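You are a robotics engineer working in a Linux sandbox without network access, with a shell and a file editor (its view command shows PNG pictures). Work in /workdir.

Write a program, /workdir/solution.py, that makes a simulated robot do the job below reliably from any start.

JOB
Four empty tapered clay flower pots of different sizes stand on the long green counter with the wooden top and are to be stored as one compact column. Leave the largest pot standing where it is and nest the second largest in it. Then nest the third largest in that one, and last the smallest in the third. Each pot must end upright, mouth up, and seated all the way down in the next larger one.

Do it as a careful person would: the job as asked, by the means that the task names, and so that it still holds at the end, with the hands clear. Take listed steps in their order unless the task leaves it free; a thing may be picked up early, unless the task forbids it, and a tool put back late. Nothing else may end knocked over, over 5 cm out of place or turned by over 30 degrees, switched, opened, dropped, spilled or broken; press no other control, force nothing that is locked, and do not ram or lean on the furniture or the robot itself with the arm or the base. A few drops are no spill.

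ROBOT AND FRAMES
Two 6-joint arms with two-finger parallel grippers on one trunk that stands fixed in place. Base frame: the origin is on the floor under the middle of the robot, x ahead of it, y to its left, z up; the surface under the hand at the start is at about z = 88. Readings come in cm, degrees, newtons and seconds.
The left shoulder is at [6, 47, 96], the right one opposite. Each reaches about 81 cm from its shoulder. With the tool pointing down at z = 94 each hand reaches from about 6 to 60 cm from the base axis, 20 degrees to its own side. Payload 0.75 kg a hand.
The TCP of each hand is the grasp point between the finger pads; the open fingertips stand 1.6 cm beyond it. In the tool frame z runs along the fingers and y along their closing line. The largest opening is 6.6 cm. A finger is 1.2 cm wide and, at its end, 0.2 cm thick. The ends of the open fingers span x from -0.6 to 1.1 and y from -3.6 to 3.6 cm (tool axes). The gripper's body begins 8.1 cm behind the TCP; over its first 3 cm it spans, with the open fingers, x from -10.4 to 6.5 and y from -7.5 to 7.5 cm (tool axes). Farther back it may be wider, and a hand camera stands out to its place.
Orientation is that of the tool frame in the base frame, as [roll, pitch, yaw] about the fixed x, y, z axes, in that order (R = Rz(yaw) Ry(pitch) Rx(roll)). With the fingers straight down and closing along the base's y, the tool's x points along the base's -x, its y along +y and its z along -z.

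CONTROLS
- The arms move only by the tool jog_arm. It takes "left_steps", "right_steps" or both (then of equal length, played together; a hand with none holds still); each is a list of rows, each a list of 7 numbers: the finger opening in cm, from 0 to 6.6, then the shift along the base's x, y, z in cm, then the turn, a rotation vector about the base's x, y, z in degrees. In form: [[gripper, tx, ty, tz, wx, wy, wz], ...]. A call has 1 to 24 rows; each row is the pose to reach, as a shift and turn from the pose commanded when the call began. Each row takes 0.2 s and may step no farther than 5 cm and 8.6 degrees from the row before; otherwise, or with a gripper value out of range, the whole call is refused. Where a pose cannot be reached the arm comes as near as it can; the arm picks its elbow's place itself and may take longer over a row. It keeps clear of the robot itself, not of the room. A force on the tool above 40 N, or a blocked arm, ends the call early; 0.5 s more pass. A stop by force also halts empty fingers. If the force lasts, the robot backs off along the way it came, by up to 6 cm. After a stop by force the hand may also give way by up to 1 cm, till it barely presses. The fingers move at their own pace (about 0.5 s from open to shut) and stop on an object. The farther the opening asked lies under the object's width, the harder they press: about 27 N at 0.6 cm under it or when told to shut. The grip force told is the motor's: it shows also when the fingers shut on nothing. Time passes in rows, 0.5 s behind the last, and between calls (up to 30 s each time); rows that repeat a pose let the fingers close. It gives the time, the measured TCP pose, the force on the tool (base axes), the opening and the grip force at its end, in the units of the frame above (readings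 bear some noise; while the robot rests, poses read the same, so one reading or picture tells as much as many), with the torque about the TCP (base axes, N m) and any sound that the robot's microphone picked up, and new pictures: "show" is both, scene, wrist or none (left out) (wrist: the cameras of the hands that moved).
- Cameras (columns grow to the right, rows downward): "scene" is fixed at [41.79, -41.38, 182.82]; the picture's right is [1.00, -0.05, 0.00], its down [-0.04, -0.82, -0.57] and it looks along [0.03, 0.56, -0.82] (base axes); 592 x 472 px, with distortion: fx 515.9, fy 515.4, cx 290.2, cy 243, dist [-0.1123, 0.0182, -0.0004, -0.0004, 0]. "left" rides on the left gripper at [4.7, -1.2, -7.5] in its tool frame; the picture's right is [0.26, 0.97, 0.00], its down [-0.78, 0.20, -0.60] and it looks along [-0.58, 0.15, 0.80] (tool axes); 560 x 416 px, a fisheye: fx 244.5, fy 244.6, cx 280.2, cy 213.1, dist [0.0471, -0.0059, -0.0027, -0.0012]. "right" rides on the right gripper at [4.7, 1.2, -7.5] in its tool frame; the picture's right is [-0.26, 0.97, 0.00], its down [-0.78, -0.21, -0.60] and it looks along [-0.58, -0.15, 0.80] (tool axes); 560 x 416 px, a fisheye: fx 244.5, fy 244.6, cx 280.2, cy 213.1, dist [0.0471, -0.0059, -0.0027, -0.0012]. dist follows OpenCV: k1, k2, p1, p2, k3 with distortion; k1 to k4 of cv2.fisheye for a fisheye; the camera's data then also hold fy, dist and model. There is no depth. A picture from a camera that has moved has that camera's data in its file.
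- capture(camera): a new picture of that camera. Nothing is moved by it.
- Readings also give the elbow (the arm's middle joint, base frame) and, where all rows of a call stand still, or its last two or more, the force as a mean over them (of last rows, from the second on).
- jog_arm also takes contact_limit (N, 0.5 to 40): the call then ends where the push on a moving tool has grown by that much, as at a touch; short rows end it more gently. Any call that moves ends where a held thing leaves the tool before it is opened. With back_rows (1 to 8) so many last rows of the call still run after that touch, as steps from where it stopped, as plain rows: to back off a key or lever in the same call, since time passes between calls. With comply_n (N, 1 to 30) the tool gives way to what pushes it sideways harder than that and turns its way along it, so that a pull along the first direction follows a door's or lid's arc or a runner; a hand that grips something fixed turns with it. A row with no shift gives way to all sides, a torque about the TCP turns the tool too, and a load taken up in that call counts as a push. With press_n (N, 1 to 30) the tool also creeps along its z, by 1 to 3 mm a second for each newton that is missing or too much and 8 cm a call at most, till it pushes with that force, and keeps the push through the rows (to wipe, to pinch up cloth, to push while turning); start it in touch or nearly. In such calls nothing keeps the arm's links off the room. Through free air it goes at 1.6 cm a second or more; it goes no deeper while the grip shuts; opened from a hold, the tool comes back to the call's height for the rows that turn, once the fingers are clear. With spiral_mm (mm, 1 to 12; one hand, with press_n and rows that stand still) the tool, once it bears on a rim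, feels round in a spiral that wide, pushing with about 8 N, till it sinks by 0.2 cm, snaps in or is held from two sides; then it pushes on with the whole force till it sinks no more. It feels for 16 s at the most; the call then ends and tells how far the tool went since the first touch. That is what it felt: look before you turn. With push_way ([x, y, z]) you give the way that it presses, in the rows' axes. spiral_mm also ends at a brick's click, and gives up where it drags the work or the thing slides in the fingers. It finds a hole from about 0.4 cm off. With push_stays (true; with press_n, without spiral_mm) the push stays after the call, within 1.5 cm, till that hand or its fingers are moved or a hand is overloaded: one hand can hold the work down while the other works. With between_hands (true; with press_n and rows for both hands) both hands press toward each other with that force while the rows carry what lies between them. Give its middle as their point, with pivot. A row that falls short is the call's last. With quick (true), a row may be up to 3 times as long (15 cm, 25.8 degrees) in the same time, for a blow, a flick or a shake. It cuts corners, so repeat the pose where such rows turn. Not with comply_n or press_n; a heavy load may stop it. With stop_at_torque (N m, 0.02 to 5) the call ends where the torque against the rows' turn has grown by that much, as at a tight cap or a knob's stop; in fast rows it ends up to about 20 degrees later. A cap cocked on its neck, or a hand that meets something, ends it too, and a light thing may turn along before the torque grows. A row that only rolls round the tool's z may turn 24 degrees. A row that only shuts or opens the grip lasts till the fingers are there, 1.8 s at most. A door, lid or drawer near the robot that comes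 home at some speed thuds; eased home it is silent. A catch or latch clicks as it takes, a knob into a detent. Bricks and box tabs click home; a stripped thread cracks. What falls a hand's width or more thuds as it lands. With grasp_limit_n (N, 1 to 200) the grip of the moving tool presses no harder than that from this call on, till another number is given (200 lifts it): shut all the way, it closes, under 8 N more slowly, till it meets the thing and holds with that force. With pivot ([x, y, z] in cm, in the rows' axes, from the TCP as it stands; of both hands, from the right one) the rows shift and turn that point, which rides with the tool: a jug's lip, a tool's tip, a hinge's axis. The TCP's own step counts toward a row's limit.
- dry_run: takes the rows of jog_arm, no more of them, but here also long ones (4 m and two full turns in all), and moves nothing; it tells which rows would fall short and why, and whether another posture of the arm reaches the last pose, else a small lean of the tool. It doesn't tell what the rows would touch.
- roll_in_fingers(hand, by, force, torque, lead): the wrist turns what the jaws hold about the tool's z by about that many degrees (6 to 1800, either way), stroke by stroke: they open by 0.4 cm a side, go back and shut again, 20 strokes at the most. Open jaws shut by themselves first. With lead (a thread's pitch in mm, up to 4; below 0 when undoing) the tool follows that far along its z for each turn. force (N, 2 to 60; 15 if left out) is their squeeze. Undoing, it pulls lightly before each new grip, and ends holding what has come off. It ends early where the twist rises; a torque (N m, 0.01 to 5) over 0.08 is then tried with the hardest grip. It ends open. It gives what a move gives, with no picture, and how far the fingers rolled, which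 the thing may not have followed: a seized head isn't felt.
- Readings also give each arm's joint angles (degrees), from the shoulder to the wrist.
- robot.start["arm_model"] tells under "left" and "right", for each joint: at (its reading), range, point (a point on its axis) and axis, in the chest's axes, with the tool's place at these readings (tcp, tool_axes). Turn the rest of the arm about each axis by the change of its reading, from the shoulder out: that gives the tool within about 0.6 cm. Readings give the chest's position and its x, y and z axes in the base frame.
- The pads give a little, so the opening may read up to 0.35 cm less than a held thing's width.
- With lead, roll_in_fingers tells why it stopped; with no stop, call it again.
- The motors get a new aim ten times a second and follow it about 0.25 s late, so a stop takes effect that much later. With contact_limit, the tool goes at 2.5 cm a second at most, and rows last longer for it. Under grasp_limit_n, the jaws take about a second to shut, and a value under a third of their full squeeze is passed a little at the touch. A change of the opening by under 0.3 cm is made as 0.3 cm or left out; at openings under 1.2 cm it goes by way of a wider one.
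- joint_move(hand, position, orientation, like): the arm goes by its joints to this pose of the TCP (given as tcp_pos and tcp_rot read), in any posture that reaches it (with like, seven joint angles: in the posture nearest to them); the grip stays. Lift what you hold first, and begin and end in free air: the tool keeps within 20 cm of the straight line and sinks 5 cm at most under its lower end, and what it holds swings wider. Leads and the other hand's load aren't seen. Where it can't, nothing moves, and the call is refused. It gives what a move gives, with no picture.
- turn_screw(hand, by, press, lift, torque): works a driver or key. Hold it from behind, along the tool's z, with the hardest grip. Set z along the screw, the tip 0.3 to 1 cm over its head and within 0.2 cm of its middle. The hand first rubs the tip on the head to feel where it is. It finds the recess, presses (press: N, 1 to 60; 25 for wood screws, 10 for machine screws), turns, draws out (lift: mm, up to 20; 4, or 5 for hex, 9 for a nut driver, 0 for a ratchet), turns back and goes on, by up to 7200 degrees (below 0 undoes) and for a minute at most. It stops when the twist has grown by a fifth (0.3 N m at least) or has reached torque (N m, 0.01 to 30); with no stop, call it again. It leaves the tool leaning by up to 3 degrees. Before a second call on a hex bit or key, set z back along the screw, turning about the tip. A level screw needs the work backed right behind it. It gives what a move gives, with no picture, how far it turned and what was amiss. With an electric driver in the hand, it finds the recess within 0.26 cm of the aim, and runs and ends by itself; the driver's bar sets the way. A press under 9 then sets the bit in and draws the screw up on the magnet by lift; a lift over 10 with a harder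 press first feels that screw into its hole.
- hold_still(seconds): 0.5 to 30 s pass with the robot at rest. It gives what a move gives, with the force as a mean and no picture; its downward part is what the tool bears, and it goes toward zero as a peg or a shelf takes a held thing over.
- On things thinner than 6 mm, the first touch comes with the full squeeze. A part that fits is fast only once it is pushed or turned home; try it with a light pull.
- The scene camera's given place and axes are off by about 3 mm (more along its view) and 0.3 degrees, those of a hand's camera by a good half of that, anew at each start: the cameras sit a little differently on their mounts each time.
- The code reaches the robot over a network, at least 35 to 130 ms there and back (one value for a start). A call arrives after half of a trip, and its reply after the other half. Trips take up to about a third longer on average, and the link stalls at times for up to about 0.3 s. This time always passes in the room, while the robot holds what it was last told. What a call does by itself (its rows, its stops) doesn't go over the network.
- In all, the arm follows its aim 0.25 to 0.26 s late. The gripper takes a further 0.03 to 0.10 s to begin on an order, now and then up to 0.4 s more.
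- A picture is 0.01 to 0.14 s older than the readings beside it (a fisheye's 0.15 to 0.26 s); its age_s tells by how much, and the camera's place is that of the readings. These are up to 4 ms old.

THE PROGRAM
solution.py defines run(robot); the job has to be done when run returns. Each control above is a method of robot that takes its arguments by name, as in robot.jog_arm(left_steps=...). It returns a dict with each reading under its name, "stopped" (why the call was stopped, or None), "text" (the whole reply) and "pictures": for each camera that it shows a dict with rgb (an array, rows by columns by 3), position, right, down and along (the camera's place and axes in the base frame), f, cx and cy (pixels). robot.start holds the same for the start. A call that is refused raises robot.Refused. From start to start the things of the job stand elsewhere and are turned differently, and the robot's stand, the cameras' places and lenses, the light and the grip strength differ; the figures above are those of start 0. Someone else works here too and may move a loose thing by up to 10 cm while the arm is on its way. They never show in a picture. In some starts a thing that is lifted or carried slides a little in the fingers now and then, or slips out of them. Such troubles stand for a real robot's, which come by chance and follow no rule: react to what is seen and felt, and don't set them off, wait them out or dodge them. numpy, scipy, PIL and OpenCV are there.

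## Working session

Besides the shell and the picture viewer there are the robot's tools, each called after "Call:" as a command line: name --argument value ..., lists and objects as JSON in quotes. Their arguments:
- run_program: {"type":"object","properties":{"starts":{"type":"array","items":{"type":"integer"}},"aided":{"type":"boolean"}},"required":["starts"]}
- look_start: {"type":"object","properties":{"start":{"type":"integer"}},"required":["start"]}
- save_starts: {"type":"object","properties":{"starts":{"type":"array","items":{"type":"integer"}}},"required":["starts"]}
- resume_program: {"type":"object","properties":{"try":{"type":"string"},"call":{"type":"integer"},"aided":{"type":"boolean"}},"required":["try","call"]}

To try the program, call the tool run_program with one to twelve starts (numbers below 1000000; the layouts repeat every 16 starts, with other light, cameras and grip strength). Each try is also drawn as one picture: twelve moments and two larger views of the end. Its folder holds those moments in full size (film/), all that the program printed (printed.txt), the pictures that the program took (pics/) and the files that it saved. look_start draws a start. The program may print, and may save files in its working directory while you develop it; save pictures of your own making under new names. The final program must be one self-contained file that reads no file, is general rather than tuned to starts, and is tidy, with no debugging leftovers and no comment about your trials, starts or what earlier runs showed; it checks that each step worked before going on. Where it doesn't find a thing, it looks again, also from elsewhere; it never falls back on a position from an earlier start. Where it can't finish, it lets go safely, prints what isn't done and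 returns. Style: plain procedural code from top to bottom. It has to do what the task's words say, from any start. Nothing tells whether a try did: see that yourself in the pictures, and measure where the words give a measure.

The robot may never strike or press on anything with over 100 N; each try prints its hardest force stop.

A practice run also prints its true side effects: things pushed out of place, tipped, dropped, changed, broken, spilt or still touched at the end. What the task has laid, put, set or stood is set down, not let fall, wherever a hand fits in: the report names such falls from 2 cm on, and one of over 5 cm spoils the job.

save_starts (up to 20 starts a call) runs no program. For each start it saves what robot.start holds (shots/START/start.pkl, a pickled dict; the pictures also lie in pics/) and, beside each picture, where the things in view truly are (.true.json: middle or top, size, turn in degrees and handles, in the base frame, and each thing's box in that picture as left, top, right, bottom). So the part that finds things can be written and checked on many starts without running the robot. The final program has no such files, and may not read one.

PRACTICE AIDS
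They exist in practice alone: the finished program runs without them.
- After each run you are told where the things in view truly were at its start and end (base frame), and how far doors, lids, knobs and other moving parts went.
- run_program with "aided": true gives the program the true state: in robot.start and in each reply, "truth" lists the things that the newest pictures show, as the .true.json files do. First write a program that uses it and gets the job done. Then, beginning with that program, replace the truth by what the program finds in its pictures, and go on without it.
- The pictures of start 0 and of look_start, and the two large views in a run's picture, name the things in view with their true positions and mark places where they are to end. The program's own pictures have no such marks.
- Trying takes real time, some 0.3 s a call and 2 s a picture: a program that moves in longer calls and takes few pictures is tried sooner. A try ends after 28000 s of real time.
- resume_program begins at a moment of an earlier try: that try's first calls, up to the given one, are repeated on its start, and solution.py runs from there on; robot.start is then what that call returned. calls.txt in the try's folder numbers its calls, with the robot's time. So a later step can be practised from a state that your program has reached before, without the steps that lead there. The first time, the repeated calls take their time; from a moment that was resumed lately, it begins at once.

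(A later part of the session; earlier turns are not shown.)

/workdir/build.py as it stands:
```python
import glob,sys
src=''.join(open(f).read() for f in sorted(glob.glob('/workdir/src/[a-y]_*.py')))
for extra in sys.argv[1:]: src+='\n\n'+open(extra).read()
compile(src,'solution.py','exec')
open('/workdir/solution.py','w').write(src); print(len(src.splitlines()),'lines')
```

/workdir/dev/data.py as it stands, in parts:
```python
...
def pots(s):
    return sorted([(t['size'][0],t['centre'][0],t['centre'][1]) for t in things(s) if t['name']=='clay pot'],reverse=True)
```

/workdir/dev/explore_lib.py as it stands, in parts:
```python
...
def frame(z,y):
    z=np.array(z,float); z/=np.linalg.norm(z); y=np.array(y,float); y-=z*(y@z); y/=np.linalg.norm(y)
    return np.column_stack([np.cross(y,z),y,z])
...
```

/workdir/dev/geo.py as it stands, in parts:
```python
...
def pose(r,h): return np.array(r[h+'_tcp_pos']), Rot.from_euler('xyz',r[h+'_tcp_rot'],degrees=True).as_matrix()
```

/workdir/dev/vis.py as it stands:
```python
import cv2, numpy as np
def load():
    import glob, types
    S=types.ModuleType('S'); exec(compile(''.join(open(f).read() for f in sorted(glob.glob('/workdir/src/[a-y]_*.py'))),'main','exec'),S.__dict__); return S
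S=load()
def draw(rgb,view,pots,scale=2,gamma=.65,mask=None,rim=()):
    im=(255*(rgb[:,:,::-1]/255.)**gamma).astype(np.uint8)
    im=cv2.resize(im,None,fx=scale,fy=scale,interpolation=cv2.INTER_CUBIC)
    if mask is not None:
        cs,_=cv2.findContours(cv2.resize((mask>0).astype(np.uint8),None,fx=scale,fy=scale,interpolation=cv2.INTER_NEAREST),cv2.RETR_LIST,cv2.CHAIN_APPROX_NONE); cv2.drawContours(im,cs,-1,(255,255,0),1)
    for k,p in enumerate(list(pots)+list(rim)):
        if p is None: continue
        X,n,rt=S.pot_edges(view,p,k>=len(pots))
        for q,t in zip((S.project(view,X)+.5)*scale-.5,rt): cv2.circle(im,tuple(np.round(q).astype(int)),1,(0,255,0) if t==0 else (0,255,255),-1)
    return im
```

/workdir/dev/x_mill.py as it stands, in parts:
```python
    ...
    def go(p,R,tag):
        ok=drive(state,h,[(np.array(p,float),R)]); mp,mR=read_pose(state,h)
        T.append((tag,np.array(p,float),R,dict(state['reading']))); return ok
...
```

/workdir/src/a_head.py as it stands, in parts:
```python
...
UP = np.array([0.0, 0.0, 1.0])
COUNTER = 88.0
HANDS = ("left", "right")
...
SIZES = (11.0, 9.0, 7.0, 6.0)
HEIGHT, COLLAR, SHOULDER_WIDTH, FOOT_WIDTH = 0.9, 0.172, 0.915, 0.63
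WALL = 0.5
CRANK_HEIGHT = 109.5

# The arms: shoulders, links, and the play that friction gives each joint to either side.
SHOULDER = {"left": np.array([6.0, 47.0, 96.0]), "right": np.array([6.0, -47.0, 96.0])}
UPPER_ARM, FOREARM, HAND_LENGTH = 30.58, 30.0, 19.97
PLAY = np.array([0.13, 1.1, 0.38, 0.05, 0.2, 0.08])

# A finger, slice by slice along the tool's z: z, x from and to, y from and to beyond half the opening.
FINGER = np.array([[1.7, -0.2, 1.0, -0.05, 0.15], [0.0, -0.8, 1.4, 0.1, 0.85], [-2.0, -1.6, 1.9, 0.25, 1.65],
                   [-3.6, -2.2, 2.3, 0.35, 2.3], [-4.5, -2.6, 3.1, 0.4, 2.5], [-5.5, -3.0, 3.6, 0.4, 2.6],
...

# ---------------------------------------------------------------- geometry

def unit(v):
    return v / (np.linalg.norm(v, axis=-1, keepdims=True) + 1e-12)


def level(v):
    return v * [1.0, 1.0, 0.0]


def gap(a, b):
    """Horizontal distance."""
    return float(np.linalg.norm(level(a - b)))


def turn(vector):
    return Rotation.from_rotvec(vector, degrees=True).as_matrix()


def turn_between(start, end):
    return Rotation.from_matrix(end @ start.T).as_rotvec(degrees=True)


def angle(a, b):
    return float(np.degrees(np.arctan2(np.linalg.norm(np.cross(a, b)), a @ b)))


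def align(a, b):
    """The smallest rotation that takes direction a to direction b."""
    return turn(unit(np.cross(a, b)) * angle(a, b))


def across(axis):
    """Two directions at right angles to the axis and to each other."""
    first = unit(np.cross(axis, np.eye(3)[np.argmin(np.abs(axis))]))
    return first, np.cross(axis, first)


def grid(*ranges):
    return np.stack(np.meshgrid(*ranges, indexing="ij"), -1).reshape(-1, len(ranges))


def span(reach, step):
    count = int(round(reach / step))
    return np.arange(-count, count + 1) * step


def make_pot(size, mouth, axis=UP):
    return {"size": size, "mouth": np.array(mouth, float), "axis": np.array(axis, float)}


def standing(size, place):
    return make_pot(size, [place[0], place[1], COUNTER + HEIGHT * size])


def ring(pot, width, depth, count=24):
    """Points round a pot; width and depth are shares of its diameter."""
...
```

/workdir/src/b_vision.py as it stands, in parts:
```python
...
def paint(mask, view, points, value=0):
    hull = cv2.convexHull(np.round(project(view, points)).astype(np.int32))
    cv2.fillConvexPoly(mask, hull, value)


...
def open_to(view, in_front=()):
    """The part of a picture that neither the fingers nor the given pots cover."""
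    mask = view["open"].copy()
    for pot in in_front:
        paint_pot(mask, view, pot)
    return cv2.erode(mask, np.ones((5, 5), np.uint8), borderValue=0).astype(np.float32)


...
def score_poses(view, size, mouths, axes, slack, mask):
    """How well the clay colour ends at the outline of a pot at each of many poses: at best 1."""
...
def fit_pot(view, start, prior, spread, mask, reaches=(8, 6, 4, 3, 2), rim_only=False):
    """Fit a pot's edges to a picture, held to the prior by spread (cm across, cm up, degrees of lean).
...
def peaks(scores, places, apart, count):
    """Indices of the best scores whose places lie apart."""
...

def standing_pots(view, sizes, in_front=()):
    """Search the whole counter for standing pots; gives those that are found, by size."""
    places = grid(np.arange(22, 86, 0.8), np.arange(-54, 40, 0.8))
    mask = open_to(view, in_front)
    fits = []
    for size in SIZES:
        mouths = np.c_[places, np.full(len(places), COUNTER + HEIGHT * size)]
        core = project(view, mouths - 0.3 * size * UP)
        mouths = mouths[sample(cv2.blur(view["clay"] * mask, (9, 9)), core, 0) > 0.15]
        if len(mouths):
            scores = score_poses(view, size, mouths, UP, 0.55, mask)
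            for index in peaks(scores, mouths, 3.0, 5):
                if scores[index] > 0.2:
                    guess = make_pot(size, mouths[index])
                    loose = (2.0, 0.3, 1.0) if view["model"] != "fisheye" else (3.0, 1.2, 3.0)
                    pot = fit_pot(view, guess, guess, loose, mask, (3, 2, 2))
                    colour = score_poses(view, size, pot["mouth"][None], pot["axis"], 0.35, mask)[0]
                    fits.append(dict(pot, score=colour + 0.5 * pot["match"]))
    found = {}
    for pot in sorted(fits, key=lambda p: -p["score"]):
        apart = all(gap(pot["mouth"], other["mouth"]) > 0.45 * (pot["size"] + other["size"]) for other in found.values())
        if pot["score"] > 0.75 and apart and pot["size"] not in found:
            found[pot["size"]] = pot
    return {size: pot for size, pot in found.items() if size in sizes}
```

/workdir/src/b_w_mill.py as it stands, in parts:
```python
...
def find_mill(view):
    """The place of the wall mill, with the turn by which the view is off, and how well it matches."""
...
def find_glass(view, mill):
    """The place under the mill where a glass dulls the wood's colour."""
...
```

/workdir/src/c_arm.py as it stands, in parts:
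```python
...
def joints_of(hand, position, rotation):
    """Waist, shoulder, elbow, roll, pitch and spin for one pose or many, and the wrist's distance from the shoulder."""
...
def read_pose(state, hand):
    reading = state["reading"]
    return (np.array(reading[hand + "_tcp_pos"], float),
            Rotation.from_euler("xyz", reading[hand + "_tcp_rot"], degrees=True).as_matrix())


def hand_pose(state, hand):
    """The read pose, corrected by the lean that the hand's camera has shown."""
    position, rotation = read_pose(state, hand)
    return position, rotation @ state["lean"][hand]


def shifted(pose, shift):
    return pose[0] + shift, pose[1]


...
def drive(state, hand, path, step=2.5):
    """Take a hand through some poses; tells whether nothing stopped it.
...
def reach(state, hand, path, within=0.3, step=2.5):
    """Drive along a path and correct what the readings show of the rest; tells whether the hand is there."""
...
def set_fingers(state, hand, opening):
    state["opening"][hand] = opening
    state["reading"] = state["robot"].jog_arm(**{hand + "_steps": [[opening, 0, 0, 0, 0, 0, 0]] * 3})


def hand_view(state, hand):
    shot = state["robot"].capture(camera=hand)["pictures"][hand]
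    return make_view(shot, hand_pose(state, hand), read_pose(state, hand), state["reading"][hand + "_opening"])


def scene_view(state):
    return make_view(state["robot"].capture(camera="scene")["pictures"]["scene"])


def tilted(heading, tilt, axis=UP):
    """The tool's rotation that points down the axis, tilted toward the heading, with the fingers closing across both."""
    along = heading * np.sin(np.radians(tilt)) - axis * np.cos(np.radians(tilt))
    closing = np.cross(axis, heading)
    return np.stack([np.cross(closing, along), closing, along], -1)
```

```bash
cd /workdir; git init -q 2>/dev/null; mv src/b_w_mill.py src/c_mill.py; mv src/c_arm.py src/d_arm.py
python - <<'E'
p='/workdir/src/a_head.py'; s=open(p).read()
s=s.replace('''WALL = 0.5
CRANK_HEIGHT = 109.5
''','''WALL = 0.5
SEATED_RIM = {11.0: 97.9, 9.0: 96.6, 7.0: 95.3, 6.0: 96.3}
PINCH_DEPTH = {9.0: 1.0, 7.0: 0.85, 6.0: 0.9}

# The coffee mill on the wall, as upright cylinders round its crank's pivot: x, y, radius, bottom, top.
CRANK_HEIGHT = 109.5
MILL = np.array([[-7.5, -7.5, 1.6, 108, 111], [-5, -7, 1.6, 108, 111], [-4, -3.5, 1.6, 108.5, 110.5], [-3.5, 0, 1.6, 108.3, 110.7],
                 [2, 0, 3.6, 103.5, 114], [8, 0, 3.6, 106, 113], [2.2, 0, 5.3, 113, 126], [113, 0, 100, 0, 200]])
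''')
s=s.replace('''

# ---------------------------------------------------------------- geometry''','''
# The hand as spheres in the tool's frame: x, y, z, radius.
HAND = np.array([[0.3, -1.8, 0.9, 0.7], [0.3, 1.8, 0.9, 0.7], [0.2, -2.2, -1.5, 1.4], [0.2, 2.2, -1.5, 1.4],
                 [0.2, -2.6, -4.5, 2.2], [0.2, 2.6, -4.5, 2.2], [0, -5, -9.5, 2.8], [0, 0, -9.5, 2.8], [0, 5, -9.5, 2.8],
                 [4.9, 0, -8, 1.9], [-1, 0, -13, 4], [-1, 0, -17, 3.5], [0, 0, -21, 4], [-9.3, 0, -11.5, 3.5]])


# ---------------------------------------------------------------- geometry''',1)
s=s.replace('''PLAY = np''','''FULL_STRETCH = 58.7
JOINT_RANGE = np.array([[-120, 120], [-60, 78], [0, 150], [-165, 165], [12, 122], [-165, 165]])
PLAY = np''')
s+='''

def carried(pot, pose):
    """A pot that is given in the tool's frame, in the base frame."""
    return make_pot(pot["size"], pose[0] + pose[1] @ pot["mouth"], pose[1] @ pot["axis"])


def in_tool(pot, pose):
    return make_pot(pot["size"], (pot["mouth"] - pose[0]) @ pose[1], pot["axis"] @ pose[1])
'''
open(p,'w').write(s)
p='/workdir/src/b_vision.py'; s=open(p).read()
s=s.replace('''def standing_pots(''','''def refit(view, pot, doubt, lean, in_front=(), rim_only=False):
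    """The best fit of a pot that is expected at a pose, give or take doubt (cm across and up) and lean (degrees)."""
    mask = open_to(view, in_front)
    starts = [pot]
    if not rim_only:
        mouths = pot["mouth"] + grid(span(doubt[0], doubt[0] / 7), span(doubt[0], doubt[0] / 7), span(doubt[1], doubt[1] / 2))
        scores = score_poses(view, pot["size"], mouths, pot["axis"], 0.25 + doubt[0] / 14, mask)
        starts += [dict(pot, mouth=mouths[index]) for index in peaks(scores, mouths, doubt[0] / 3, 3)]
    best = dict(pot, match=0.0, support=0.0)
    dice = np.random.default_rng(0)
    for trial in range(14):
        if trial >= len(starts):
            if best["match"] > 0.8:
                break
            base = best if trial % 2 else pot
            starts.append(make_pot(pot["size"], base["mouth"] + 0.3 * dice.normal(size=3) * np.minimum([doubt[0], doubt[0], doubt[1]], 1.5),
                                   turn(0.7 * lean * dice.normal(size=3)) @ base["axis"]))
        fit = fit_pot(view, starts[trial], pot, (doubt[0] / 2, doubt[1] / 2, lean / 2), mask, (10, 7, 5, 3, 2), rim_only)
        if fit["match"] * fit["support"] > best["match"] * best["support"]:
            best = fit
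    return best


def standing_pots(''')
open(p,'w').write(s)
E
cat > src/e_plan.py <<'E'


# ---------------------------------------------------------------- planning

def obstacles(state, leave_out=()):
    """What stands about, as upright cylinders: x, y, radius, bottom, top."""
    rows = list(state["fixtures"])
    for size, pot in state["pots"].items():
        if size not in leave_out:
            hull = np.vstack([ring(pot, 1, 0), ring(pot, FOOT_WIDTH, HEIGHT)])
            middle = hull.mean(0)
            rows.append([*middle[:2], np.linalg.norm(level(hull - middle), axis=1).max(), 0, hull[:, 2].max()])
    return np.array(rows).reshape(-1, 5)


def clearance(positions, rotations, cylinders, held=None):
    """The least distance of the hand, and of the pot in it, from the cylinders, for many poses."""
    spheres = HAND
    if held is not None:
        spheres = np.vstack([HAND] + [[*(held["mouth"] - depth * held["size"] * held["axis"]), radius * held["size"]]
                                      for depth, radius in ((0.15, 0.52), (0.55, 0.42))])
    middles = (positions[..., None, :] + spheres[:, :3] @ np.swapaxes(rotations, -1, -2))[..., None, :]
    aside = np.linalg.norm(middles[..., :2] - cylinders[:, :2], axis=-1) - cylinders[:, 2]
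    above = np.maximum(middles[..., 2] - cylinders[:, 4], cylinders[:, 3] - middles[..., 2])
    distance = np.hypot(np.maximum(aside, 0), np.maximum(above, 0)) + np.minimum(np.maximum(aside, above), 0)
    return (distance - spheres[:, 3:]).min((-1, -2), initial=99)


def strain(hand, positions, rotations):
    """A cost for poses that stretch the arm out or bring a joint near its end."""
    joints, stretch = joints_of(hand, positions.reshape(-1, 3), rotations.reshape(-1, 3, 3))
    beyond = np.maximum(np.maximum(JOINT_RANGE[:, 0] - joints, joints - JOINT_RANGE[:, 1]), 0).sum(1)
    cost = 100 * np.maximum(stretch - FULL_STRETCH, 0) + 0.3 * np.maximum(stretch - 56, 0) ** 2 + 10 * beyond
    return (cost + (joints[:, 3] / 50) ** 2).reshape(positions.shape[:-1])


def crowding(distance):
    return 1.5 * np.maximum(3.5 - distance, 0) ** 2 + 40 * np.maximum(0.7 - distance, 0)


def pinched(size, tilt, side):
    """The pot in the tool's frame when its collar is pinched on one side of it with the tool so tilted."""
    heading, depth = np.eye(3)[0], PINCH_DEPTH[size]
    rotation = tilted(heading, tilt)
    tip = side * (size - WALL) / 2 * rotation[:, 1] + depth * (np.tan(np.radians(tilt)) / 2 * heading - UP)
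    return in_tool(make_pot(size, np.zeros(3)), (tip - rotation @ FINGERTIP, rotation))


def holding(held, pot, heading):
    """The pose that puts a held pot where the given one is, with the tool tilted toward the heading."""
    own = unit(UP - held["axis"] * held["axis"][2])
    heading = unit(heading - pot["axis"] * (heading @ pot["axis"]))
    rotation = np.stack([heading, np.cross(pot["axis"], heading), pot["axis"]], 1) @ np.stack([own, np.cross(held["axis"], own), held["axis"]])
    return pot["mouth"] - rotation @ held["mouth"], rotation


def best_heading(hand, held, pot, lifts, cylinders):
    """The cost and the heading at which a hand best holds a pot at its place and so far above it."""
    first, second = across(pot["axis"])
    headings = [np.cos(phase) * first + np.sin(phase) * second for phase in np.radians(np.arange(0, 360, 4))]
    if pot["axis"][2] > 0.8:
        headings = [heading for heading in headings if heading @ unit(level(pot["mouth"] - SHOULDER[hand])) > 0.4]
    poses = [holding(held, pot, heading) for heading in headings]
    positions = np.array([[position + lift * UP for lift in lifts] for position, _ in poses])
    rotations = np.array([[rotation] * len(lifts) for _, rotation in poses])
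    costs = strain(hand, positions, rotations).max(1) + crowding(clearance(positions, rotations, cylinders).min(1))
    costs += 40 * np.maximum(1 - clearance(positions, rotations, np.array([[0, 0, 999, 0, COUNTER]])).min(1), 0)
    return costs.min(), headings[np.argmin(costs)]


def goal_of(state, size):
    """Where a pot is to end in the column."""
    return make_pot(size, level(state["pots"][SIZES[0]]["mouth"] + state["off_centre"]) + SEATED_RIM[size] * UP)


def entry_lift(size):
    """How far above its seat a pot passes over the column's rim."""
    return SEATED_RIM[SIZES[0]] + 1.3 + HEIGHT * size - SEATED_RIM[size]


def best_move(state, pot, goal, nesting):
    """The hand, grip and headings that best take a pot to a goal, with their cost."""
    size, moves = pot["size"], []
    around_pot, around_goal = obstacles(state, [size]), obstacles(state, [size, SIZES[0]] if nesting else [size])
    for hand in HANDS:
        if max(gap(pot["mouth"], SHOULDER[hand]), gap(goal["mouth"], SHOULDER[hand])) > 79:
            continue
        for tilt in range(24, 72, 3):
            for side in (-1, 1):
                held = pinched(size, tilt, side)
                pick_cost, pick_heading = best_heading(hand, held, pot, (0, 3.5), around_pot)
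                put_cost, put_heading = best_heading(hand, held, goal, (1, entry_lift(size)) if nesting else (0, 3), around_goal)
                tilt_cost = 0.35 * tilt + 3 * max(tilt - 48, 0) if nesting else 0.15 * tilt
                moves.append({"cost": pick_cost + put_cost + tilt_cost, "hand": hand, "held": held, "side": side, "tilt": tilt,
                              "pick_heading": pick_heading, "put_heading": put_heading, "goal": goal, "nesting": nesting})
    return min(moves, key=lambda move: move["cost"], default={"cost": np.inf})


def plan_move(state, size):
    """The next move of a pot: into the column, or to a free place from which that goes better."""
    pot, goal = state["pots"][size], goal_of(state, size)
    move = best_move(state, pot, goal, True) if pot["axis"][2] > 0.8 else {"cost": np.inf}
    if move["cost"] < 24:
        return move
    places = grid(np.arange(32, 57, 2.0), np.arange(-24, 17, 2.0), [COUNTER])
    cylinders = obstacles(state, [size])
    room = (np.linalg.norm(places[:, None, :2] - cylinders[:, :2], axis=-1) - cylinders[:, 2]).min(1) - size / 2
    placer = min(HANDS, key=lambda hand: gap(goal["mouth"], SHOULDER[hand]))
    far = [np.maximum(np.linalg.norm(level(places - SHOULDER[hand]), axis=1) - (62 if hand == placer else 68), 0) for hand in HANDS]
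    merit = np.minimum(room, 8) - sum(far) - 0.1 * np.linalg.norm(level(places - pot["mouth"]), axis=1)
    best = move["cost"]
    for index in peaks(merit, places, 6.0, 3):
        stop = standing(size, places[index])
        first = best_move(state, pot, stop, False)
        cost = first["cost"] + best_move(state, stop, goal, True)["cost"] + 3 + crowding(room[index] - 1)
        if cost < best:
            best, move = cost, first
    return move if move["cost"] < 90 else None


def travel(state, hand, goal, held=None):
    """Take a hand to a pose by a way that keeps clear of things, and low if it carries a pot."""
    start, cylinders = hand_pose(state, hand), obstacles(state)
    spin, lowest = turn_between(start[1], goal[1]), min(start[0][2], goal[0][2])
    dice, best = np.random.default_rng(0), start[0] + np.outer([1 / 3, 2 / 3], goal[0] - start[0])
    shares = np.arange(1, 9)[:, None] / 8
    for spread in (9, 5, 2):
        vias = best + spread * dice.normal(size=(150, 2, 3)) * dice.random((150, 1, 1))
        vias[0] = best
        if spread == 9:
            vias[1:7] = [[start[0] + lift * UP, level(goal[0]) + (start[0][2] + lift) * UP] for lift in range(2, 14, 2)]
        vias[..., 2] = np.maximum(vias[..., 2], lowest)
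        corners = np.concatenate([np.tile(start[0], (150, 1, 1)), vias, np.tile(goal[0], (150, 1, 1))], 1)
        positions = (corners[:, :-1, None] + shares * np.diff(corners, axis=1)[:, :, None]).reshape(150, -1, 3)
        steps = np.repeat(np.linalg.norm(np.diff(corners, axis=1), axis=-1) + 0.01, 8, 1) / 8
        progress = np.cumsum(steps, 1) / steps.sum(1, keepdims=True)
        rotations = turn(progress.reshape(-1, 1) * spin).reshape(150, -1, 3, 3) @ start[1]
        distance = clearance(positions, rotations, cylinders, held)
        height = 0 if held is None else 0.25 * (positions[..., 2] - lowest)
        costs = ((1 + height + crowding(distance) + 0.3 * strain(hand, positions, rotations)) * steps).sum(1)
        index = np.argmin(costs)
        best = vias[index]
    if distance[index].min() < min(clearance(*start, cylinders, held) - 0.3, 0):
        return False
    return reach(state, hand, [(positions[index, k], rotations[index, k]) for k in (7, 15, 23)], 0.8, 3.0 if held is None else 2.0)
E
sed -i 's/^FINGER = /FINGERTIP = np.array([0.4, 0.0, 1.6])\nFINGER = /' src/a_head.py
cd dev; cat > t_plan.py <<'E'
from vis import S; from data import *; import time,sys
np.set_printoptions(suppress=True,precision=1,linewidth=200)
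TP={0:(74.7,-15,3.5,-4.9),1:(69.7,-30,3.5,4),2:(74.7,-30,1.4,0),3:(69.7,-20,0,0),4:(74.7,-25,3.5,-3.9),5:(74.7,-15,3.5,-3.8),6:(74.7,-25,3.5,-4.2),7:(74.7,-30,3.5,-3.1),8:(69.7,-30,0,0),9:(69.7,-10,3.5,-4.5),10:(79.7,-10,3.5,-4.8),11:(74.7,-15,0,0),12:(69.7,-20,0,0),13:(69.7,-40,-.6,0),14:(69.7,-20,0,0),15:(69.7,-30,0,0)}
for s in range(16):
    x,y,gx,gy=TP[s]
    st={'pots':{D:S.standing(D,(a,b)) for D,a,b in pots(s)},'off_centre':np.zeros(3),'fixtures':np.vstack([S.MILL+[x,y,0,0,0],[x+gx,y+gy,4,0,97]])}
    o=f'{s:2d}'; t=time.time()
    for D in S.SIZES[1:]:
        for k in range(3):
            m=S.plan_move(st,D)
            if m is None: o+=' NONE'; break
            p=st['pots'][D]; P=S.holding(m['held'],p,m['pick_heading']); c=min(S.clearance(P[0]+l*S.UP,P[1],S.obstacles(st,[D])) for l in (0,3.5))
            az=lambda v:np.degrees(np.arctan2(v[1],v[0]))
            o+=f" | {D:.0f} {m['hand'][0]} t{m['tilt']} s{m['side']:+d} c{m['cost']:.0f} yaw{az(m['pick_heading'])-az(p['mouth']-S.SHOULDER[m['hand']]):+.0f} clr{c:.1f}"+('' if m['nesting'] else f" ->{m['goal']['mouth'][:2]}")
            if m['nesting']: del st['pots'][D]; break
            st['pots'][D]=m['goal']
    print(o,f'{time.time()-t:.1f}s')
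E
python t_plan.py
```

```text
 0 | 9 l t48 s+1 c18 yaw+5 clr10.7 | 7 r t51 s+1 c8 yaw-1 clr3.3 ->[42.  4.] | 7 l t48 s-1 c18 yaw-4 clr10.2 | 6 l t48 s+1 c17 yaw+3 clr6.3 3.7s
 1 | 9 r t30 s-1 c11 yaw-5 clr9.3 | 7 r t27 s+1 c10 yaw+4 clr6.8 | 6 r t27 s+1 c10 yaw+4 clr15.5 0.9s
 2 | 9 r t33 s+1 c12 yaw+3 clr16.9 | 7 r t48 s+1 c21 yaw-1 clr1.8 | 6 r t30 s+1 c12 yaw+3 clr15.5 0.9s
 3 | 9 l t39 s-1 c14 yaw-7 clr20.8 | 7 r t33 s+1 c15 yaw+32 clr2.1 | 6 r t30 s-1 c12 yaw-3 clr7.4 1.2s
 4 | 9 l t42 s+1 c16 yaw+4 clr8.6 | 7 r t42 s+1 c16 yaw+7 clr6.2 | 6 l t42 s-1 c15 yaw-3 clr6.2 1.2s
 5 | 9 l t45 s+1 c18 yaw+4 clr17.1 | 7 r t48 s-1 c17 yaw-4 clr7.3 | 6 l t45 s+1 c17 yaw+4 clr6.3 1.5s
 6 | 9 r t48 s-1 c18 yaw-6 clr12.9 | 7 r t48 s-1 c17 yaw-5 clr3.2 | 6 r t45 s-1 c17 yaw-2 clr11.9 1.0s
 7 | 9 r t24 s+1 c9 yaw+4 clr9.1 | 7 r t33 s+1 c13 yaw+17 clr2.7 | 6 r t24 s+1 c8 yaw+6 clr11.0 1.2s
 8 | 9 r t24 s+1 c9 yaw+3 clr10.0 | 7 r t24 s+1 c9 yaw+4 clr5.7 | 6 r t24 s-1 c9 yaw-6 clr17.1 1.0s
 9 | 9 l t36 s-1 c13 yaw-7 clr21.0 | 7 r t54 s+1 c10 yaw+14 clr2.7 ->[36. 14.] | 7 l t33 s+1 c13 yaw+6 clr12.3 | 6 l t33 s-1 c12 yaw-4 clr10.5 4.0s
10 | 9 l t48 s+1 c18 yaw+4 clr9.8 | 7 r t63 s+1 c15 yaw+1 clr1.9 ->[44. -2.] | 7 l t48 s+1 c17 yaw+2 clr6.3 | 6 r t24 s-1 c4 yaw-2 clr6.7 ->[38. -6.] | 6 l t45 s-1 c17 yaw-3 clr15.7 6.5s
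11 | 9 l t39 s+1 c15 yaw+4 clr10.7 | 7 r t48 s-1 c18 yaw-2 clr7.7 | 6 l t36 s-1 c14 yaw-4 clr10.5 1.3s
12 | 9 l t24 s-1 c8 yaw-6 clr15.1 | 7 r t42 s+1 c15 yaw+3 clr10.5 | 6 l t24 s-1 c8 yaw-3 clr10.1 1.5s
13 | 9 r t24 s+1 c8 yaw+4 clr18.0 | 7 r t24 s+1 c8 yaw+3 clr4.0 | 6 r t24 s-1 c8 yaw-5 clr14.4 1.0s
14 | 9 r t39 s+1 c14 yaw+18 clr4.4 | 7 r t27 s+1 c10 yaw+2 clr5.7 | 6 r t24 s+1 c10 yaw+4 clr16.3 1.3s
15 | 9 r t24 s+1 c8 yaw+6 clr14.0 | 7 r t42 s+1 c15 yaw+13 clr3.6 | 6 r t24 s-1 c8 yaw-5 clr7.2 1.3s
```

```bash
cd /workdir; python - <<'E'
p='/workdir/src/e_plan.py'; s=open(p).read()
s=s.replace('''def best_heading(hand, held, pot, lifts, cylinders):
    """The cost and the heading at which a hand best holds a pot at its place and so far above it."""''','''def withdrawn(pose, axis, back, lift):
    """A pose drawn back against the tool's tilt and lifted along a pot's axis."""
    return shifted(pose, lift * axis - back * unit(pose[1][:, 2] - axis * (pose[1][:, 2] @ axis)))


def best_heading(hand, held, pot, stations, cylinders):
    """The cost and the heading at which a hand best holds a pot at its place and at the stations (back, lift) before it."""''')
s=s.replace('''np.array([[position + lift * UP for lift in lifts] for position, _ in poses])''','''np.array([[withdrawn(pose, UP, *station)[0] for station in stations] for pose in poses])''')
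s=s.replace('[rotation] * len(lifts)','[rotation] * len(stations)')
s=s.replace("best_heading(hand, held, pot, (0, 3.5), around_pot)","best_heading(hand, held, pot, APPROACH, around_pot)")
s=s.replace("best_heading(hand, held, goal, (1, entry_lift(size)) if nesting else (0, 3), around_goal)","best_heading(hand, held, goal, entry(size) if nesting else APPROACH, around_goal)")
s=s.replace('''def entry_lift(size):
    """How far above its seat a pot passes over the column's rim."""
    return SEATED_RIM[SIZES[0]] + 1.3 + HEIGHT * size - SEATED_RIM[size]
''','''def entry(size):
    """The stations of a pot that goes into the column: with its foot over the rim, and near its seat."""
    return (0, SEATED_RIM[SIZES[0]] + 1.3 + HEIGHT * size - SEATED_RIM[size]), (0, 1)
''')
s=s.replace('''def withdrawn(pose, axis, back, lift):
    """A pose drawn back against the tool's tilt and lifted along a pot's axis."""
    return shifted(pose, lift * axis - back * unit(pose[1][:, 2] - axis * (pose[1][:, 2] @ axis)))
''','''def withdrawn(pose, back, lift):
    """A pose drawn back against the tool's tilt, and lifted."""
    return shifted(pose, lift * UP - back * unit(level(pose[1][:, 2])))
''').replace("withdrawn(pose, UP, *station)","withdrawn(pose, *station)")
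open(p,'w').write(s)
p='/workdir/src/a_head.py'; s=open(p).read()
s=s.replace('''PINCH_DEPTH = {9.0: 1.0, 7.0: 0.85, 6.0: 0.9}
''','''
# The grip: how deep the fingertips reach below the rim, and the stations (back, lift) on the way there.
PINCH_DEPTH = {9.0: 1.0, 7.0: 0.85, 6.0: 0.9}
APPROACH = ((7, 5), (0, 3.2), (0, 0))
WIDE, READY, LOOSE, SHUT = 6.6, 3.0, 1.3, 0.0
''')
s=s.replace('''FULL_STRETCH''','''PARKING = {"left": np.array([28.0, 45.0, 114.0]), "right": np.array([28.0, -47.0, 114.0])}
FULL_STRETCH''')
open(p,'w').write(s)
p='/workdir/src/b_vision.py'; s=open(p).read()
s=s.replace('''def refit(view, pot, doubt, lean, in_front=(), rim_only=False):''','''def refit(view, pot, doubt, lean, mask, rim_only=False):''').replace('''    mask = open_to(view, in_front)
    starts = [pot]''','''    starts = [pot]''')
open(p,'w').write(s)
E
cat > src/f_steps.py <<'E'


# ---------------------------------------------------------------- looking

def park(state, hand):
    """Take a hand out of the way, if it is not there yet."""
    if gap(read_pose(state, hand)[0], PARKING[hand]) > 5:
        travel(state, hand, (PARKING[hand], tilted(np.eye(3)[0], 15)))


def look_from(state, hand, position, heading, tilt):
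    """A picture of the hand's camera from a pose, with the other hand parked and the fingers wide apart."""
    park(state, HANDS[hand == "left"])
    set_fingers(state, hand, WIDE)
    travel(state, hand, (np.array(position, float), tilted(unit(np.array(heading, float)), tilt)))
    return hand_view(state, hand)


def survey_fixtures(state):
    """Find the wall mill and its glass, near which a pot may stand."""
    position, best = [46, -25, 116], 0.33
    for _ in range(3):
        view = look_from(state, "right", position, [1, 0, 0], 65)
        mill, score = find_mill(view)
        if score > best:
            glass, glass_score = find_glass(view, mill)
            beneath = [*glass[:2], 4, 0, 97] if glass_score > 0.3 else [*mill[:2], 7, 0, 97]
            best, state["fixtures"] = score, np.vstack([MILL + [*mill[:2], 0, 0, 0], beneath])
        if best > 0.5:
            return
        position = [np.clip(mill[0] - 29, 40, 50), np.clip(mill[1] - 3, -45, -12), 116]


def search(state, sizes):
    """Look for pots with the scene camera, then with the arms out of its way, then with the hands' cameras."""
    stations = [("scene",), ("parked",), ("right", [30, -25, 118], [1, 0.4, 0], 10), ("left", [30, 15, 118], [1, -0.5, 0], 10),
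                ("right", [42, -28, 114], [1, 0, 0], 20), ("right", [24, -10, 118], [1, 1, 0], 0)]
    for station in stations:
        missing = [size for size in sizes if size not in state["pots"]]
        if not missing:
            return True
        if station[0] == "parked":
            for hand in HANDS:
                park(state, hand)
        view = look_from(state, *station) if station[0] in HANDS else scene_view(state)
        for size, pot in standing_pots(view, missing).items():
            state["pots"][size] = standing(size, pot["mouth"])
    return all(size in state["pots"] for size in sizes)


def sight(state, hand, view, size, doubt, in_front=()):
    """Measure a pot on the counter in a hand's picture, and by its known axis the hand's lean; tells whether it is there."""
    pot = state["pots"][size]
    fit = refit(view, pot, (doubt, min(doubt, 1.5)), 3 + doubt, open_to(view, in_front))
    if fit["match"] < 0.55 or fit["support"] < 18 or angle(fit["axis"], pot["axis"]) > 12:
        return False
    trust = np.clip(fit["support"] / 100, 0, 0.8)
    position, rotation = hand_pose(state, hand)
    correction = align(fit["axis"], trust * pot["axis"] + (1 - trust) * fit["axis"])
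    state["lean"][hand] = state["lean"][hand] @ rotation.T @ correction @ rotation
    state["pots"][size] = make_pot(size, position + correction @ (fit["mouth"] - position), pot["axis"])
    return True


def follow(state, hand, view):
    """Measure how the pot sits in the fingers now; tells whether they still hold it."""
    if state["reading"][hand + "_opening"] < 0.22:
        state["held"] = None
        return False
    pose = hand_pose(state, hand)
    for doubt, lean in ((0.5, 6), (1.5, 16)):
        fit = refit(view, carried(state["held"], pose), (doubt, doubt), lean, open_to(view))
        if fit["match"] > 0.6:
            state["held"] = in_tool(fit, pose)
            break
    return True


def measure_seat(state, hand, size):
    """Look into the column; gives the pot's rim if it shows there."""
    view = hand_view(state, hand)
    before = state["pots"][SIZES[0]]
    if not sight(state, hand, view, SIZES[0], 1.5):
        return None
    view = hand_view(state, hand) if False else view
    return None


# ---------------------------------------------------------------- the steps

def pick(state, move):
    """Pinch a pot's collar and lift it; tells whether the hand holds it."""
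    hand, size = move["hand"], move["held"]["size"]
    park(state, HANDS[hand == "left"])
    set_fingers(state, hand, READY)
    planned = state["pots"][size]

    def pinch():
        return holding(move["held"], state["pots"][size], move["pick_heading"])

    there = travel(state, hand, withdrawn(pinch(), *APPROACH[0]))
    for station, doubt in zip(APPROACH[1:], (3.5, 1.4)):
        if not sight(state, hand, hand_view(state, hand), size, doubt):
            del state["pots"][size]
            return False
        if gap(state["pots"][size]["mouth"], planned["mouth"]) > 3.5:
            return False
        there = reach(state, hand, [withdrawn(pinch(), *station)], step=1.2)
    for _ in range(3):
        if not sight(state, hand, hand_view(state, hand), size, 0.7):
            there = False
            break
        miss = pinch()[0] - hand_pose(state, hand)[0]
        if abs(miss[2]) < 0.15 and np.linalg.norm(miss) < 0.35:
            break
        there = reach(state, hand, [pinch()], 0.15, 1.0)
    if there:
        state["held"] = in_tool(state["pots"][size], hand_pose(state, hand))
        set_fingers(state, hand, SHUT)
        there = 0.3 < state["reading"][hand + "_opening"] < 1.4
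    if not there:
        state["held"] = None
        set_fingers(state, hand, READY)
        reach(state, hand, [shifted(hand_pose(state, hand), 4 * UP)], 1.0)
        return False
    state["origin"] = state["pots"].pop(size)
    reach(state, hand, [shifted(hand_pose(state, hand), 2.2 * UP)], 0.8, 0.8)
    return follow(state, hand, hand_view(state, hand))


def let_go(state, hand):
    """Loosen the fingers and draw them up and back from the pot."""
    set_fingers(state, hand, LOOSE)
    state["held"] = None
    pose = hand_pose(state, hand)
    reach(state, hand, [shifted(pose, 2 * UP), shifted(pose, 4.5 * UP)], 1.0, 1.0)


def set_down(state, hand, goal):
    """Stand the held pot on the counter."""
    size = goal["size"]
    heading = best_heading(hand, state["held"], goal, APPROACH, obstacles(state))[1]
    travel(state, hand, shifted(holding(state["held"], goal, heading), 2.2 * UP), state["held"])
    if follow(state, hand, hand_view(state, hand)):
        pose = holding(state["held"], goal, heading)
        reach(state, hand, [shifted(pose, 0.8 * UP)], 0.4, 1.0)
        drive(state, hand, [shifted(pose, -0.5 * UP)], 0.4)
        state["pots"][size] = standing(size, carried(state["held"], hand_pose(state, hand))["mouth"])
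        let_go(state, hand)


def finger_room(state, pose, size, side):
    """How far above this pose the outer finger meets the rim of a larger pot."""
    face = np.array([[x, side * (0.45 + 0.4 * s), FINGERTIP[2] - s] for s in np.arange(0, 5, 0.05)
                     for x in np.linspace(-0.1 - 0.38 * s, 0.9 + 0.26 * s, 7)])
    points = pose[0] + face @ pose[1].T
    radii = np.linalg.norm(level(points - state["pots"][SIZES[0]]["mouth"]), axis=1)
    return max(np.max(SEATED_RIM[outer] - points[radii > outer / 2 - WALL, 2], initial=0) for outer in SIZES if outer > size)


def lower_into_column(state, move):
    """Carry the held pot to the column, lower it as far as the fingers go and let it go."""
    hand, side, size = move["hand"], move["side"], state["held"]["size"]
    heading, top = move["put_heading"], entry(size)[0][1]

    def seat():
        return holding(state["held"], goal_of(state, size), heading)

    def check(doubt):
        view = hand_view(state, hand)
        if not follow(state, hand, view):
            return False
        return sight(state, hand, view, SIZES[0], doubt, [carried(state["held"], hand_pose(state, hand))])

    position, rotation = withdrawn(seat(), 8, 0)
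    beside = position - side * (9 + size / 2) * unit(level(rotation[:, 1]))
    beside[2] = hand_pose(state, hand)[0][2]
    while clearance(beside, rotation, obstacles(state), state["held"]) < 2.5 and beside[2] < position[2] + top:
        beside[2] += 1
    travel(state, hand, (beside, rotation), state["held"])
    if not check(3.5):
        return False
    over = shifted(seat(), top * UP)
    near = over[0] + 0.75 * level(beside - over[0])
    reach(state, hand, [(level(beside) + near[2] * UP, over[1]), over], 0.3, 1.5)
    for lift in (top - 3.5, 3.6):
        check(1.4)
        if state["held"] is None:
            return False
        reach(state, hand, [withdrawn(seat(), 0, hand_pose(state, hand)[0][2] - seat()[0][2]), shifted(seat(), lift * UP)], 0.25, 1.0)
    check(0.8)
    if state["held"] is None:
        return False
    pose = seat()
    if size > SIZES[-1]:
        pose = shifted(pose, -0.2 * side * unit(level(pose[1][:, 1])))
    room = finger_room(state, pose, size, side)
    reach(state, hand, [shifted(pose, (room + 0.7) * UP)], 0.2, 0.6)
    drive(state, hand, [shifted(pose, (room - 0.2) * UP)], 0.3)
    check(0.8)
    let_go(state, hand)
    reach(state, hand, [withdrawn(pose, 5, top)], 1.0)
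    return True


def is_seated(state, hand, size):
    """Look into the column and tell whether the pot sits level in it at its full depth."""
    view = hand_view(state, hand)
    mask = open_to(view)
    column = refit(view, state["pots"][SIZES[0]], (1.5, 1.0), 4, mask)
    for outer in SIZES[:SIZES.index(size)]:
        mouth = np.zeros(mask.shape, np.uint8)
        rim = make_pot(outer, column["mouth"] + (SEATED_RIM[outer] - SEATED_RIM[SIZES[0]]) * column["axis"], column["axis"])
        if SEATED_RIM[outer] > SEATED_RIM[size]:
            paint(mouth, view, ring(rim, 1 - 2 * WALL / outer, 0), 1)
            mask = mask * mouth
    expected = make_pot(size, column["mouth"] + (SEATED_RIM[size] - SEATED_RIM[SIZES[0]]) * column["axis"], column["axis"])
    rim = refit(view, expected, (0.6, 0.8), 5, mask, True)
    offset = rim["mouth"] - expected["mouth"]
    if rim["match"] < 0.6 or abs(offset @ column["axis"]) > 0.6 or angle(rim["axis"], column["axis"]) > 8:
        return False
    state["off_centre"] = 0.6 * level(offset)
    return True


def nest(state, size):
    """Bring one pot into the column, trying anew after whatever goes wrong; tells whether it is seated."""
    for _ in range(8):
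        if not search(state, [SIZES[0], size]):
            return False
        move = plan_move(state, size)
        if move is None:
            return False
        if not pick(state, move):
            continue
        if not move["nesting"]:
            set_down(state, move["hand"], move["goal"])
        elif lower_into_column(state, move) and is_seated(state, move["hand"], size):
            return True
        elif state["held"] is not None:
            set_down(state, move["hand"], state["origin"])
    return False


def run(robot):
    state = {"robot": robot, "reading": robot.start, "pots": {}, "held": None, "off_centre": np.zeros(3),
             "fixtures": np.zeros((0, 5)), "lean": {hand: np.eye(3) for hand in HANDS}, "opening": {hand: WIDE for hand in HANDS}}
    search(state, SIZES)
    survey_fixtures(state)
    for index, size in enumerate(SIZES[1:], 1):
        if not nest(state, size):
            print("Not done: the pots of", ", ".join(f"{rest:.0f} cm" for rest in SIZES[index:]), "are not nested.")
            break
    for hand in HANDS:
        park(state, hand)
E
python - <<'E'
import re
p='/workdir/src/f_steps.py'; s=open(p).read()
a=s.index('def measure_seat'); b=s.index('# ---------------------------------------------------------------- the steps')
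open(p,'w').write(s[:a]+s[b:])
E
cat > dev/x_debug.py <<'E'
import pickle as _pickle, sys as _sys, traceback as _tb, time as _time
_LOG=[]; _ST={}; _TXT=[]
def _p(*a): _TXT.append(' '.join(str(x) for x in a))
def _f(v,n=1): return '['+' '.join(f'{x:.{n}f}' for x in v)+']'
def _where():
    f=_sys._getframe(2); o=[]
    while f and len(o)<3:
        if not f.f_code.co_name.startswith('_') : o.append(f.f_code.co_name)
        f=f.f_back
    return '<'.join(o)
def _truth(T):
    o=''
    for t in sorted([t for t in T or [] if t['name']=='clay pot' and 'centre' in t],key=lambda t:-t['size'][0]): o+=f" {t['size'][0]:.0f}:{_f(t['centre'])}t{t.get('tilt')}"
    return o
class _Robot:
    def __init__(s,r): s.r=r; s.start=r.start; s.Refused=r.Refused; s.n=0; s.truth=None
    def __getattr__(s,name):
        def call(**k):
            o=getattr(s.r,name)(**k); s.n+=1; s.truth=o.get('truth') or s.truth
            if name!='capture':
                h='left' if 'left_steps' in k else 'right'
                _LOG.append(('call',s.n,name,k,{a:b for a,b in o.items() if a not in('pictures','truth')}))
                if o['stopped'] or 'out of reach' in o['text']: _p(f'#{s.n} STOP',o['stopped'],'|',o['text'][:200].replace('\n',' '),_where())
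            return o
        return call
_mv=make_view
def make_view(shot,*a):
    v=_mv(shot,*a); v['id']=len(_LOG); r=_ST['robot']
    _LOG.append(('view',r.n,{k:x for k,x in shot.items()},a,r.truth,_where())); _p(f"#{r.n} view {v['id']} {_where()}",f'tcp {_f(a[0][0])} open {a[2]}' if a else '',_truth(r.truth)); return v
_rf=refit
def refit(view,pot,doubt,lean,mask,rim_only=False):
    t=_time.time(); f=_rf(view,pot,doubt,lean,mask,rim_only)
    _LOG.append(('fit',view['id'],pot,doubt,lean,np.packbits(mask>0),rim_only,f,_where()))
    _p(f"     fit {pot['size']:.0f} {_where()} at {_f(f['mouth'],2)} d {_f(f['mouth']-pot['mouth'],2)} ax {_f(np.degrees(f['axis'][:2]))} m {f['match']:.2f} n {f['support']:.0f} {_time.time()-t:.1f}s"); return f
def _wrap(name,show):
    g=globals()[name]
    def _w(*a,**k):
        o=g(*a,**k); m=show(o,*a,**k)
        if m: _p(f"#{_ST['robot'].n} {name}:",m)
        return o
    globals()[name]=_w
_wrap('plan_move',lambda m,s,D:'none' if m is None else f"{D} {m['hand']} t{m['tilt']} s{m['side']} c{m['cost']:.0f} nest {m['nesting']} goal {_f(m['goal']['mouth'])}")
_wrap('find_mill',lambda o,v:f'{_f(o[0])} {o[1]:.2f}')
_wrap('find_glass',lambda o,v,m:f'{_f(o[0][:2])} {o[1]:.2f}')
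_wrap('standing_pots',lambda o,*a:' '.join(f"{D:.0f}:{_f(p['mouth'][:2])}{p['score']:.2f}" for D,p in o.items()) or 'none')
_wrap('finger_room',lambda o,*a:f'{o:.2f}')
_wrap('reach',lambda o,s,h,path,*a,**k:'' if o else f"failed miss {_f(hand_pose(s,h)[0]-path[-1][0])} {_where()}")
_wrap('travel',lambda o,*a:'' if o else 'failed')
_wrap('set_fingers',lambda o,s,h,w:f"{w} -> {s['reading'][h+'_opening']} lean {_f(turn_between(np.eye(3),s['lean'][h]))}" if w<2 else '')
for _n in ('pick','lower_into_column','is_seated','nest'): _wrap(_n,lambda o,*a:str(o))
_run=run
def run(robot):
    _ST['robot']=_Robot(robot)
    try: _run(_ST['robot'])
    except Exception: print(_tb.format_exc()[-600:]); _p(_tb.format_exc())
    finally:
        for e in _LOG:
            if e[0]=='view': e[2]['rgb']=cv2.imencode('.png',e[2]['rgb'])[1]
        _pickle.dump(_LOG,open('log.pkl','wb')); open('trace.txt','w').write('\n'.join(_TXT)+'\n')
E
python build.py dev/x_debug.py; df -h /workdir | tail -1; du -sh runs
```

```text
994 lines
/dev/vda        252G  1.7G   80G   3% /
177M	runs
```

Call:
run_program --starts '[8,0]' --aided true

```text
start 8: the program ran to its end; ended at 106 s after 60 calls; force stops 0; side effects: none; picture: runs/008_start8/film.png
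truly, at the start (base frame, cm): clay pot middle [32.8, 4.8, 92.0], turned -7.0 degrees; clay pot top [46.6, -5.0, 88.5], turned 82.0 degrees; clay pot middle [50.2, -28.8, 91.1], turned 179.0 degrees; clay pot top [32.8, 4.8, 88.5], turned -7.0 degrees; clay pot middle [36.1, -31.2, 90.7], turned -96.0 degrees; clay pot top [50.2, -28.8, 88.5], turned 179.0 degrees; batter jug middle [36.9, 39.8, 93.0], turned 30.0 degrees; waffle iron lid middle [47.8, 67.0, 98.0], turned to -0.0 degrees (shut 0.0, open 105.0); waffle iron middle [49.5, 67.0, 92.7], turned -90.0 degrees; coffee mill crank middle [65.6, -33.8, 109.5], turned to 0.0 degrees (shut 0.0, open 360.0); clay pot middle [46.6, -5.0, 92.9], turned 82.0 degrees; cream jug middle [62.6, 32.6, 94.0], turned 10.0 degrees
truly, at the end (base frame, cm): clay pot middle [46.9, -4.9, 93.6], turned 6.0 degrees; clay pot top [46.8, -4.9, 88.5], turned 85.0 degrees; clay pot middle [50.2, -28.8, 91.1], turned 179.0 degrees; clay pot top [46.9, -4.9, 90.0], turned 6.0 degrees; clay pot middle [36.1, -31.2, 90.7], turned -96.0 degrees; clay pot top [50.2, -28.8, 88.5], turned 179.0 degrees; batter jug middle [36.9, 39.8, 93.0], turned 30.0 degrees; waffle iron lid middle [47.8, 67.0, 98.0], turned to -0.0 degrees (shut 0.0, open 105.0); kettle lid middle [55.1, -68.5, 109.5], turned to -0.0 degrees (shut 0.0, open 82.0); waffle iron middle [49.5, 67.0, 92.7], turned -90.0 degrees; kettle switch middle [45.4, -73.7, 91.8], turned to 0.0 degrees (shut 0.0, open 14.0); coffee mill crank middle [65.6, -33.8, 109.5], turned to 0.0 degrees (shut 0.0, open 360.0); kettle middle [55.0, -71.3, 99.4], turned -90.0 degrees; slice of bread middle [32.4, -78.0, 88.7]; kettle base middle [55.0, -68.2, 89.1], turned -90.0 degrees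; cream jug middle [62.6, 32.6, 94.0], turned 10.0 degrees
truly, parts that move: waffle iron lid turns from 0 (shut) to 105 (open) degrees: -0 at the start, -0 to -0 on the way, -0 at the end; coffee mill crank turns from 0 (shut) to 360 (open) degrees: 0 at the start, 0 to 0 on the way, 0 at the end; Bougies drawer slides from 0 (shut) to 409 (open) mm: 0 at the start, 0 to 0 on the way, 0 at the end; kettle lid turns from 0 (shut) to 82 (open) degrees: -0 at the start, -0 to -0 on the way, -0 at the end; Bouchons drawer slides from 0 (shut) to 409 (open) mm: 0 at the start, 0 to 0 on the way, 0 at the end; Serviettes drawer slides from 0 (shut) to 409 (open) mm: 0 at the start, 0 to 0 on the way, 0 at the end; Moules drawer slides from 0 (shut) to 409 (open) mm: 0 at the start, 0 to 0 on the way, 0 at the end; kettle switch turns from 0 (shut) to 14 (open) degrees: 0 at the start, 0 to 0 on the way, 0 at the end
Not done: the pots of 9 cm, 7 cm, 6 cm are not nested.

start 0: the program ran to its end; ended at 76 s after 43 calls; force stops 3, the hardest at 40 N; side effects: none; picture: runs/008_start0/film.png
truly, at the start (base frame, cm): clay pot middle [38.8, 6.1, 92.0], turned 137.0 degrees; clay pot top [58.9, 3.8, 88.5], turned 113.0 degrees; clay pot middle [67.5, -15.3, 91.1], turned -100.0 degrees; clay pot top [38.8, 6.1, 88.5], turned 137.0 degrees; clay pot middle [43.6, -11.6, 90.7], turned -49.0 degrees; clay pot top [67.5, -15.3, 88.5], turned -100.0 degrees; batter jug middle [41.9, 54.8, 93.0], turned 30.0 degrees; coffee mill crank middle [70.5, -18.8, 109.5], turned to 0.0 degrees (shut 0.0, open 360.0); clay pot middle [58.9, 3.8, 92.9], turned 113.0 degrees
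truly, at the end (base frame, cm): clay pot middle [59.0, 3.3, 93.6], turned 175.0 degrees; clay pot top [59.0, 3.3, 88.5], turned 119.0 degrees; clay pot middle [67.5, -15.3, 91.1], turned -100.0 degrees; clay pot top [59.0, 3.3, 90.0], turned 175.0 degrees; clay pot middle [43.6, -11.6, 90.7], turned -49.0 degrees; clay pot top [67.5, -15.3, 88.5], turned -100.0 degrees; batter jug middle [41.9, 54.8, 93.0], turned 30.0 degrees; slice of bread middle [37.4, -63.0, 88.7]; kettle lid middle [60.1, -53.5, 109.5], turned to -0.0 degrees (shut 0.0, open 82.0); kettle switch middle [50.3, -58.7, 91.8], turned to 0.0 degrees (shut 0.0, open 14.0); kettle middle [60.0, -56.3, 99.4], turned -90.0 degrees; slice of bread middle [37.4, -78.0, 88.7]; kettle base middle [60.0, -53.2, 89.1], turned -90.0 degrees
truly, parts that move: coffee mill crank turns from 0 (shut) to 360 (open) degrees: 0 at the start, 0 to 0 on the way, 0 at the end; Bougies drawer slides from 0 (shut) to 409 (open) mm: 0 at the start, 0 to 0 on the way, 0 at the end; kettle lid turns from 0 (shut) to 82 (open) degrees: -0 at the start, -0 to -0 on the way, -0 at the end; kettle switch turns from 0 (shut) to 14 (open) degrees: 0 at the start, 0 to 0 on the way, 0 at the end; Bouchons drawer slides from 0 (shut) to 409 (open) mm: 0 at the start, 0 to 0 on the way, 0 at the end
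Not done: the pots of 9 cm, 7 cm, 6 cm are not nested.
```

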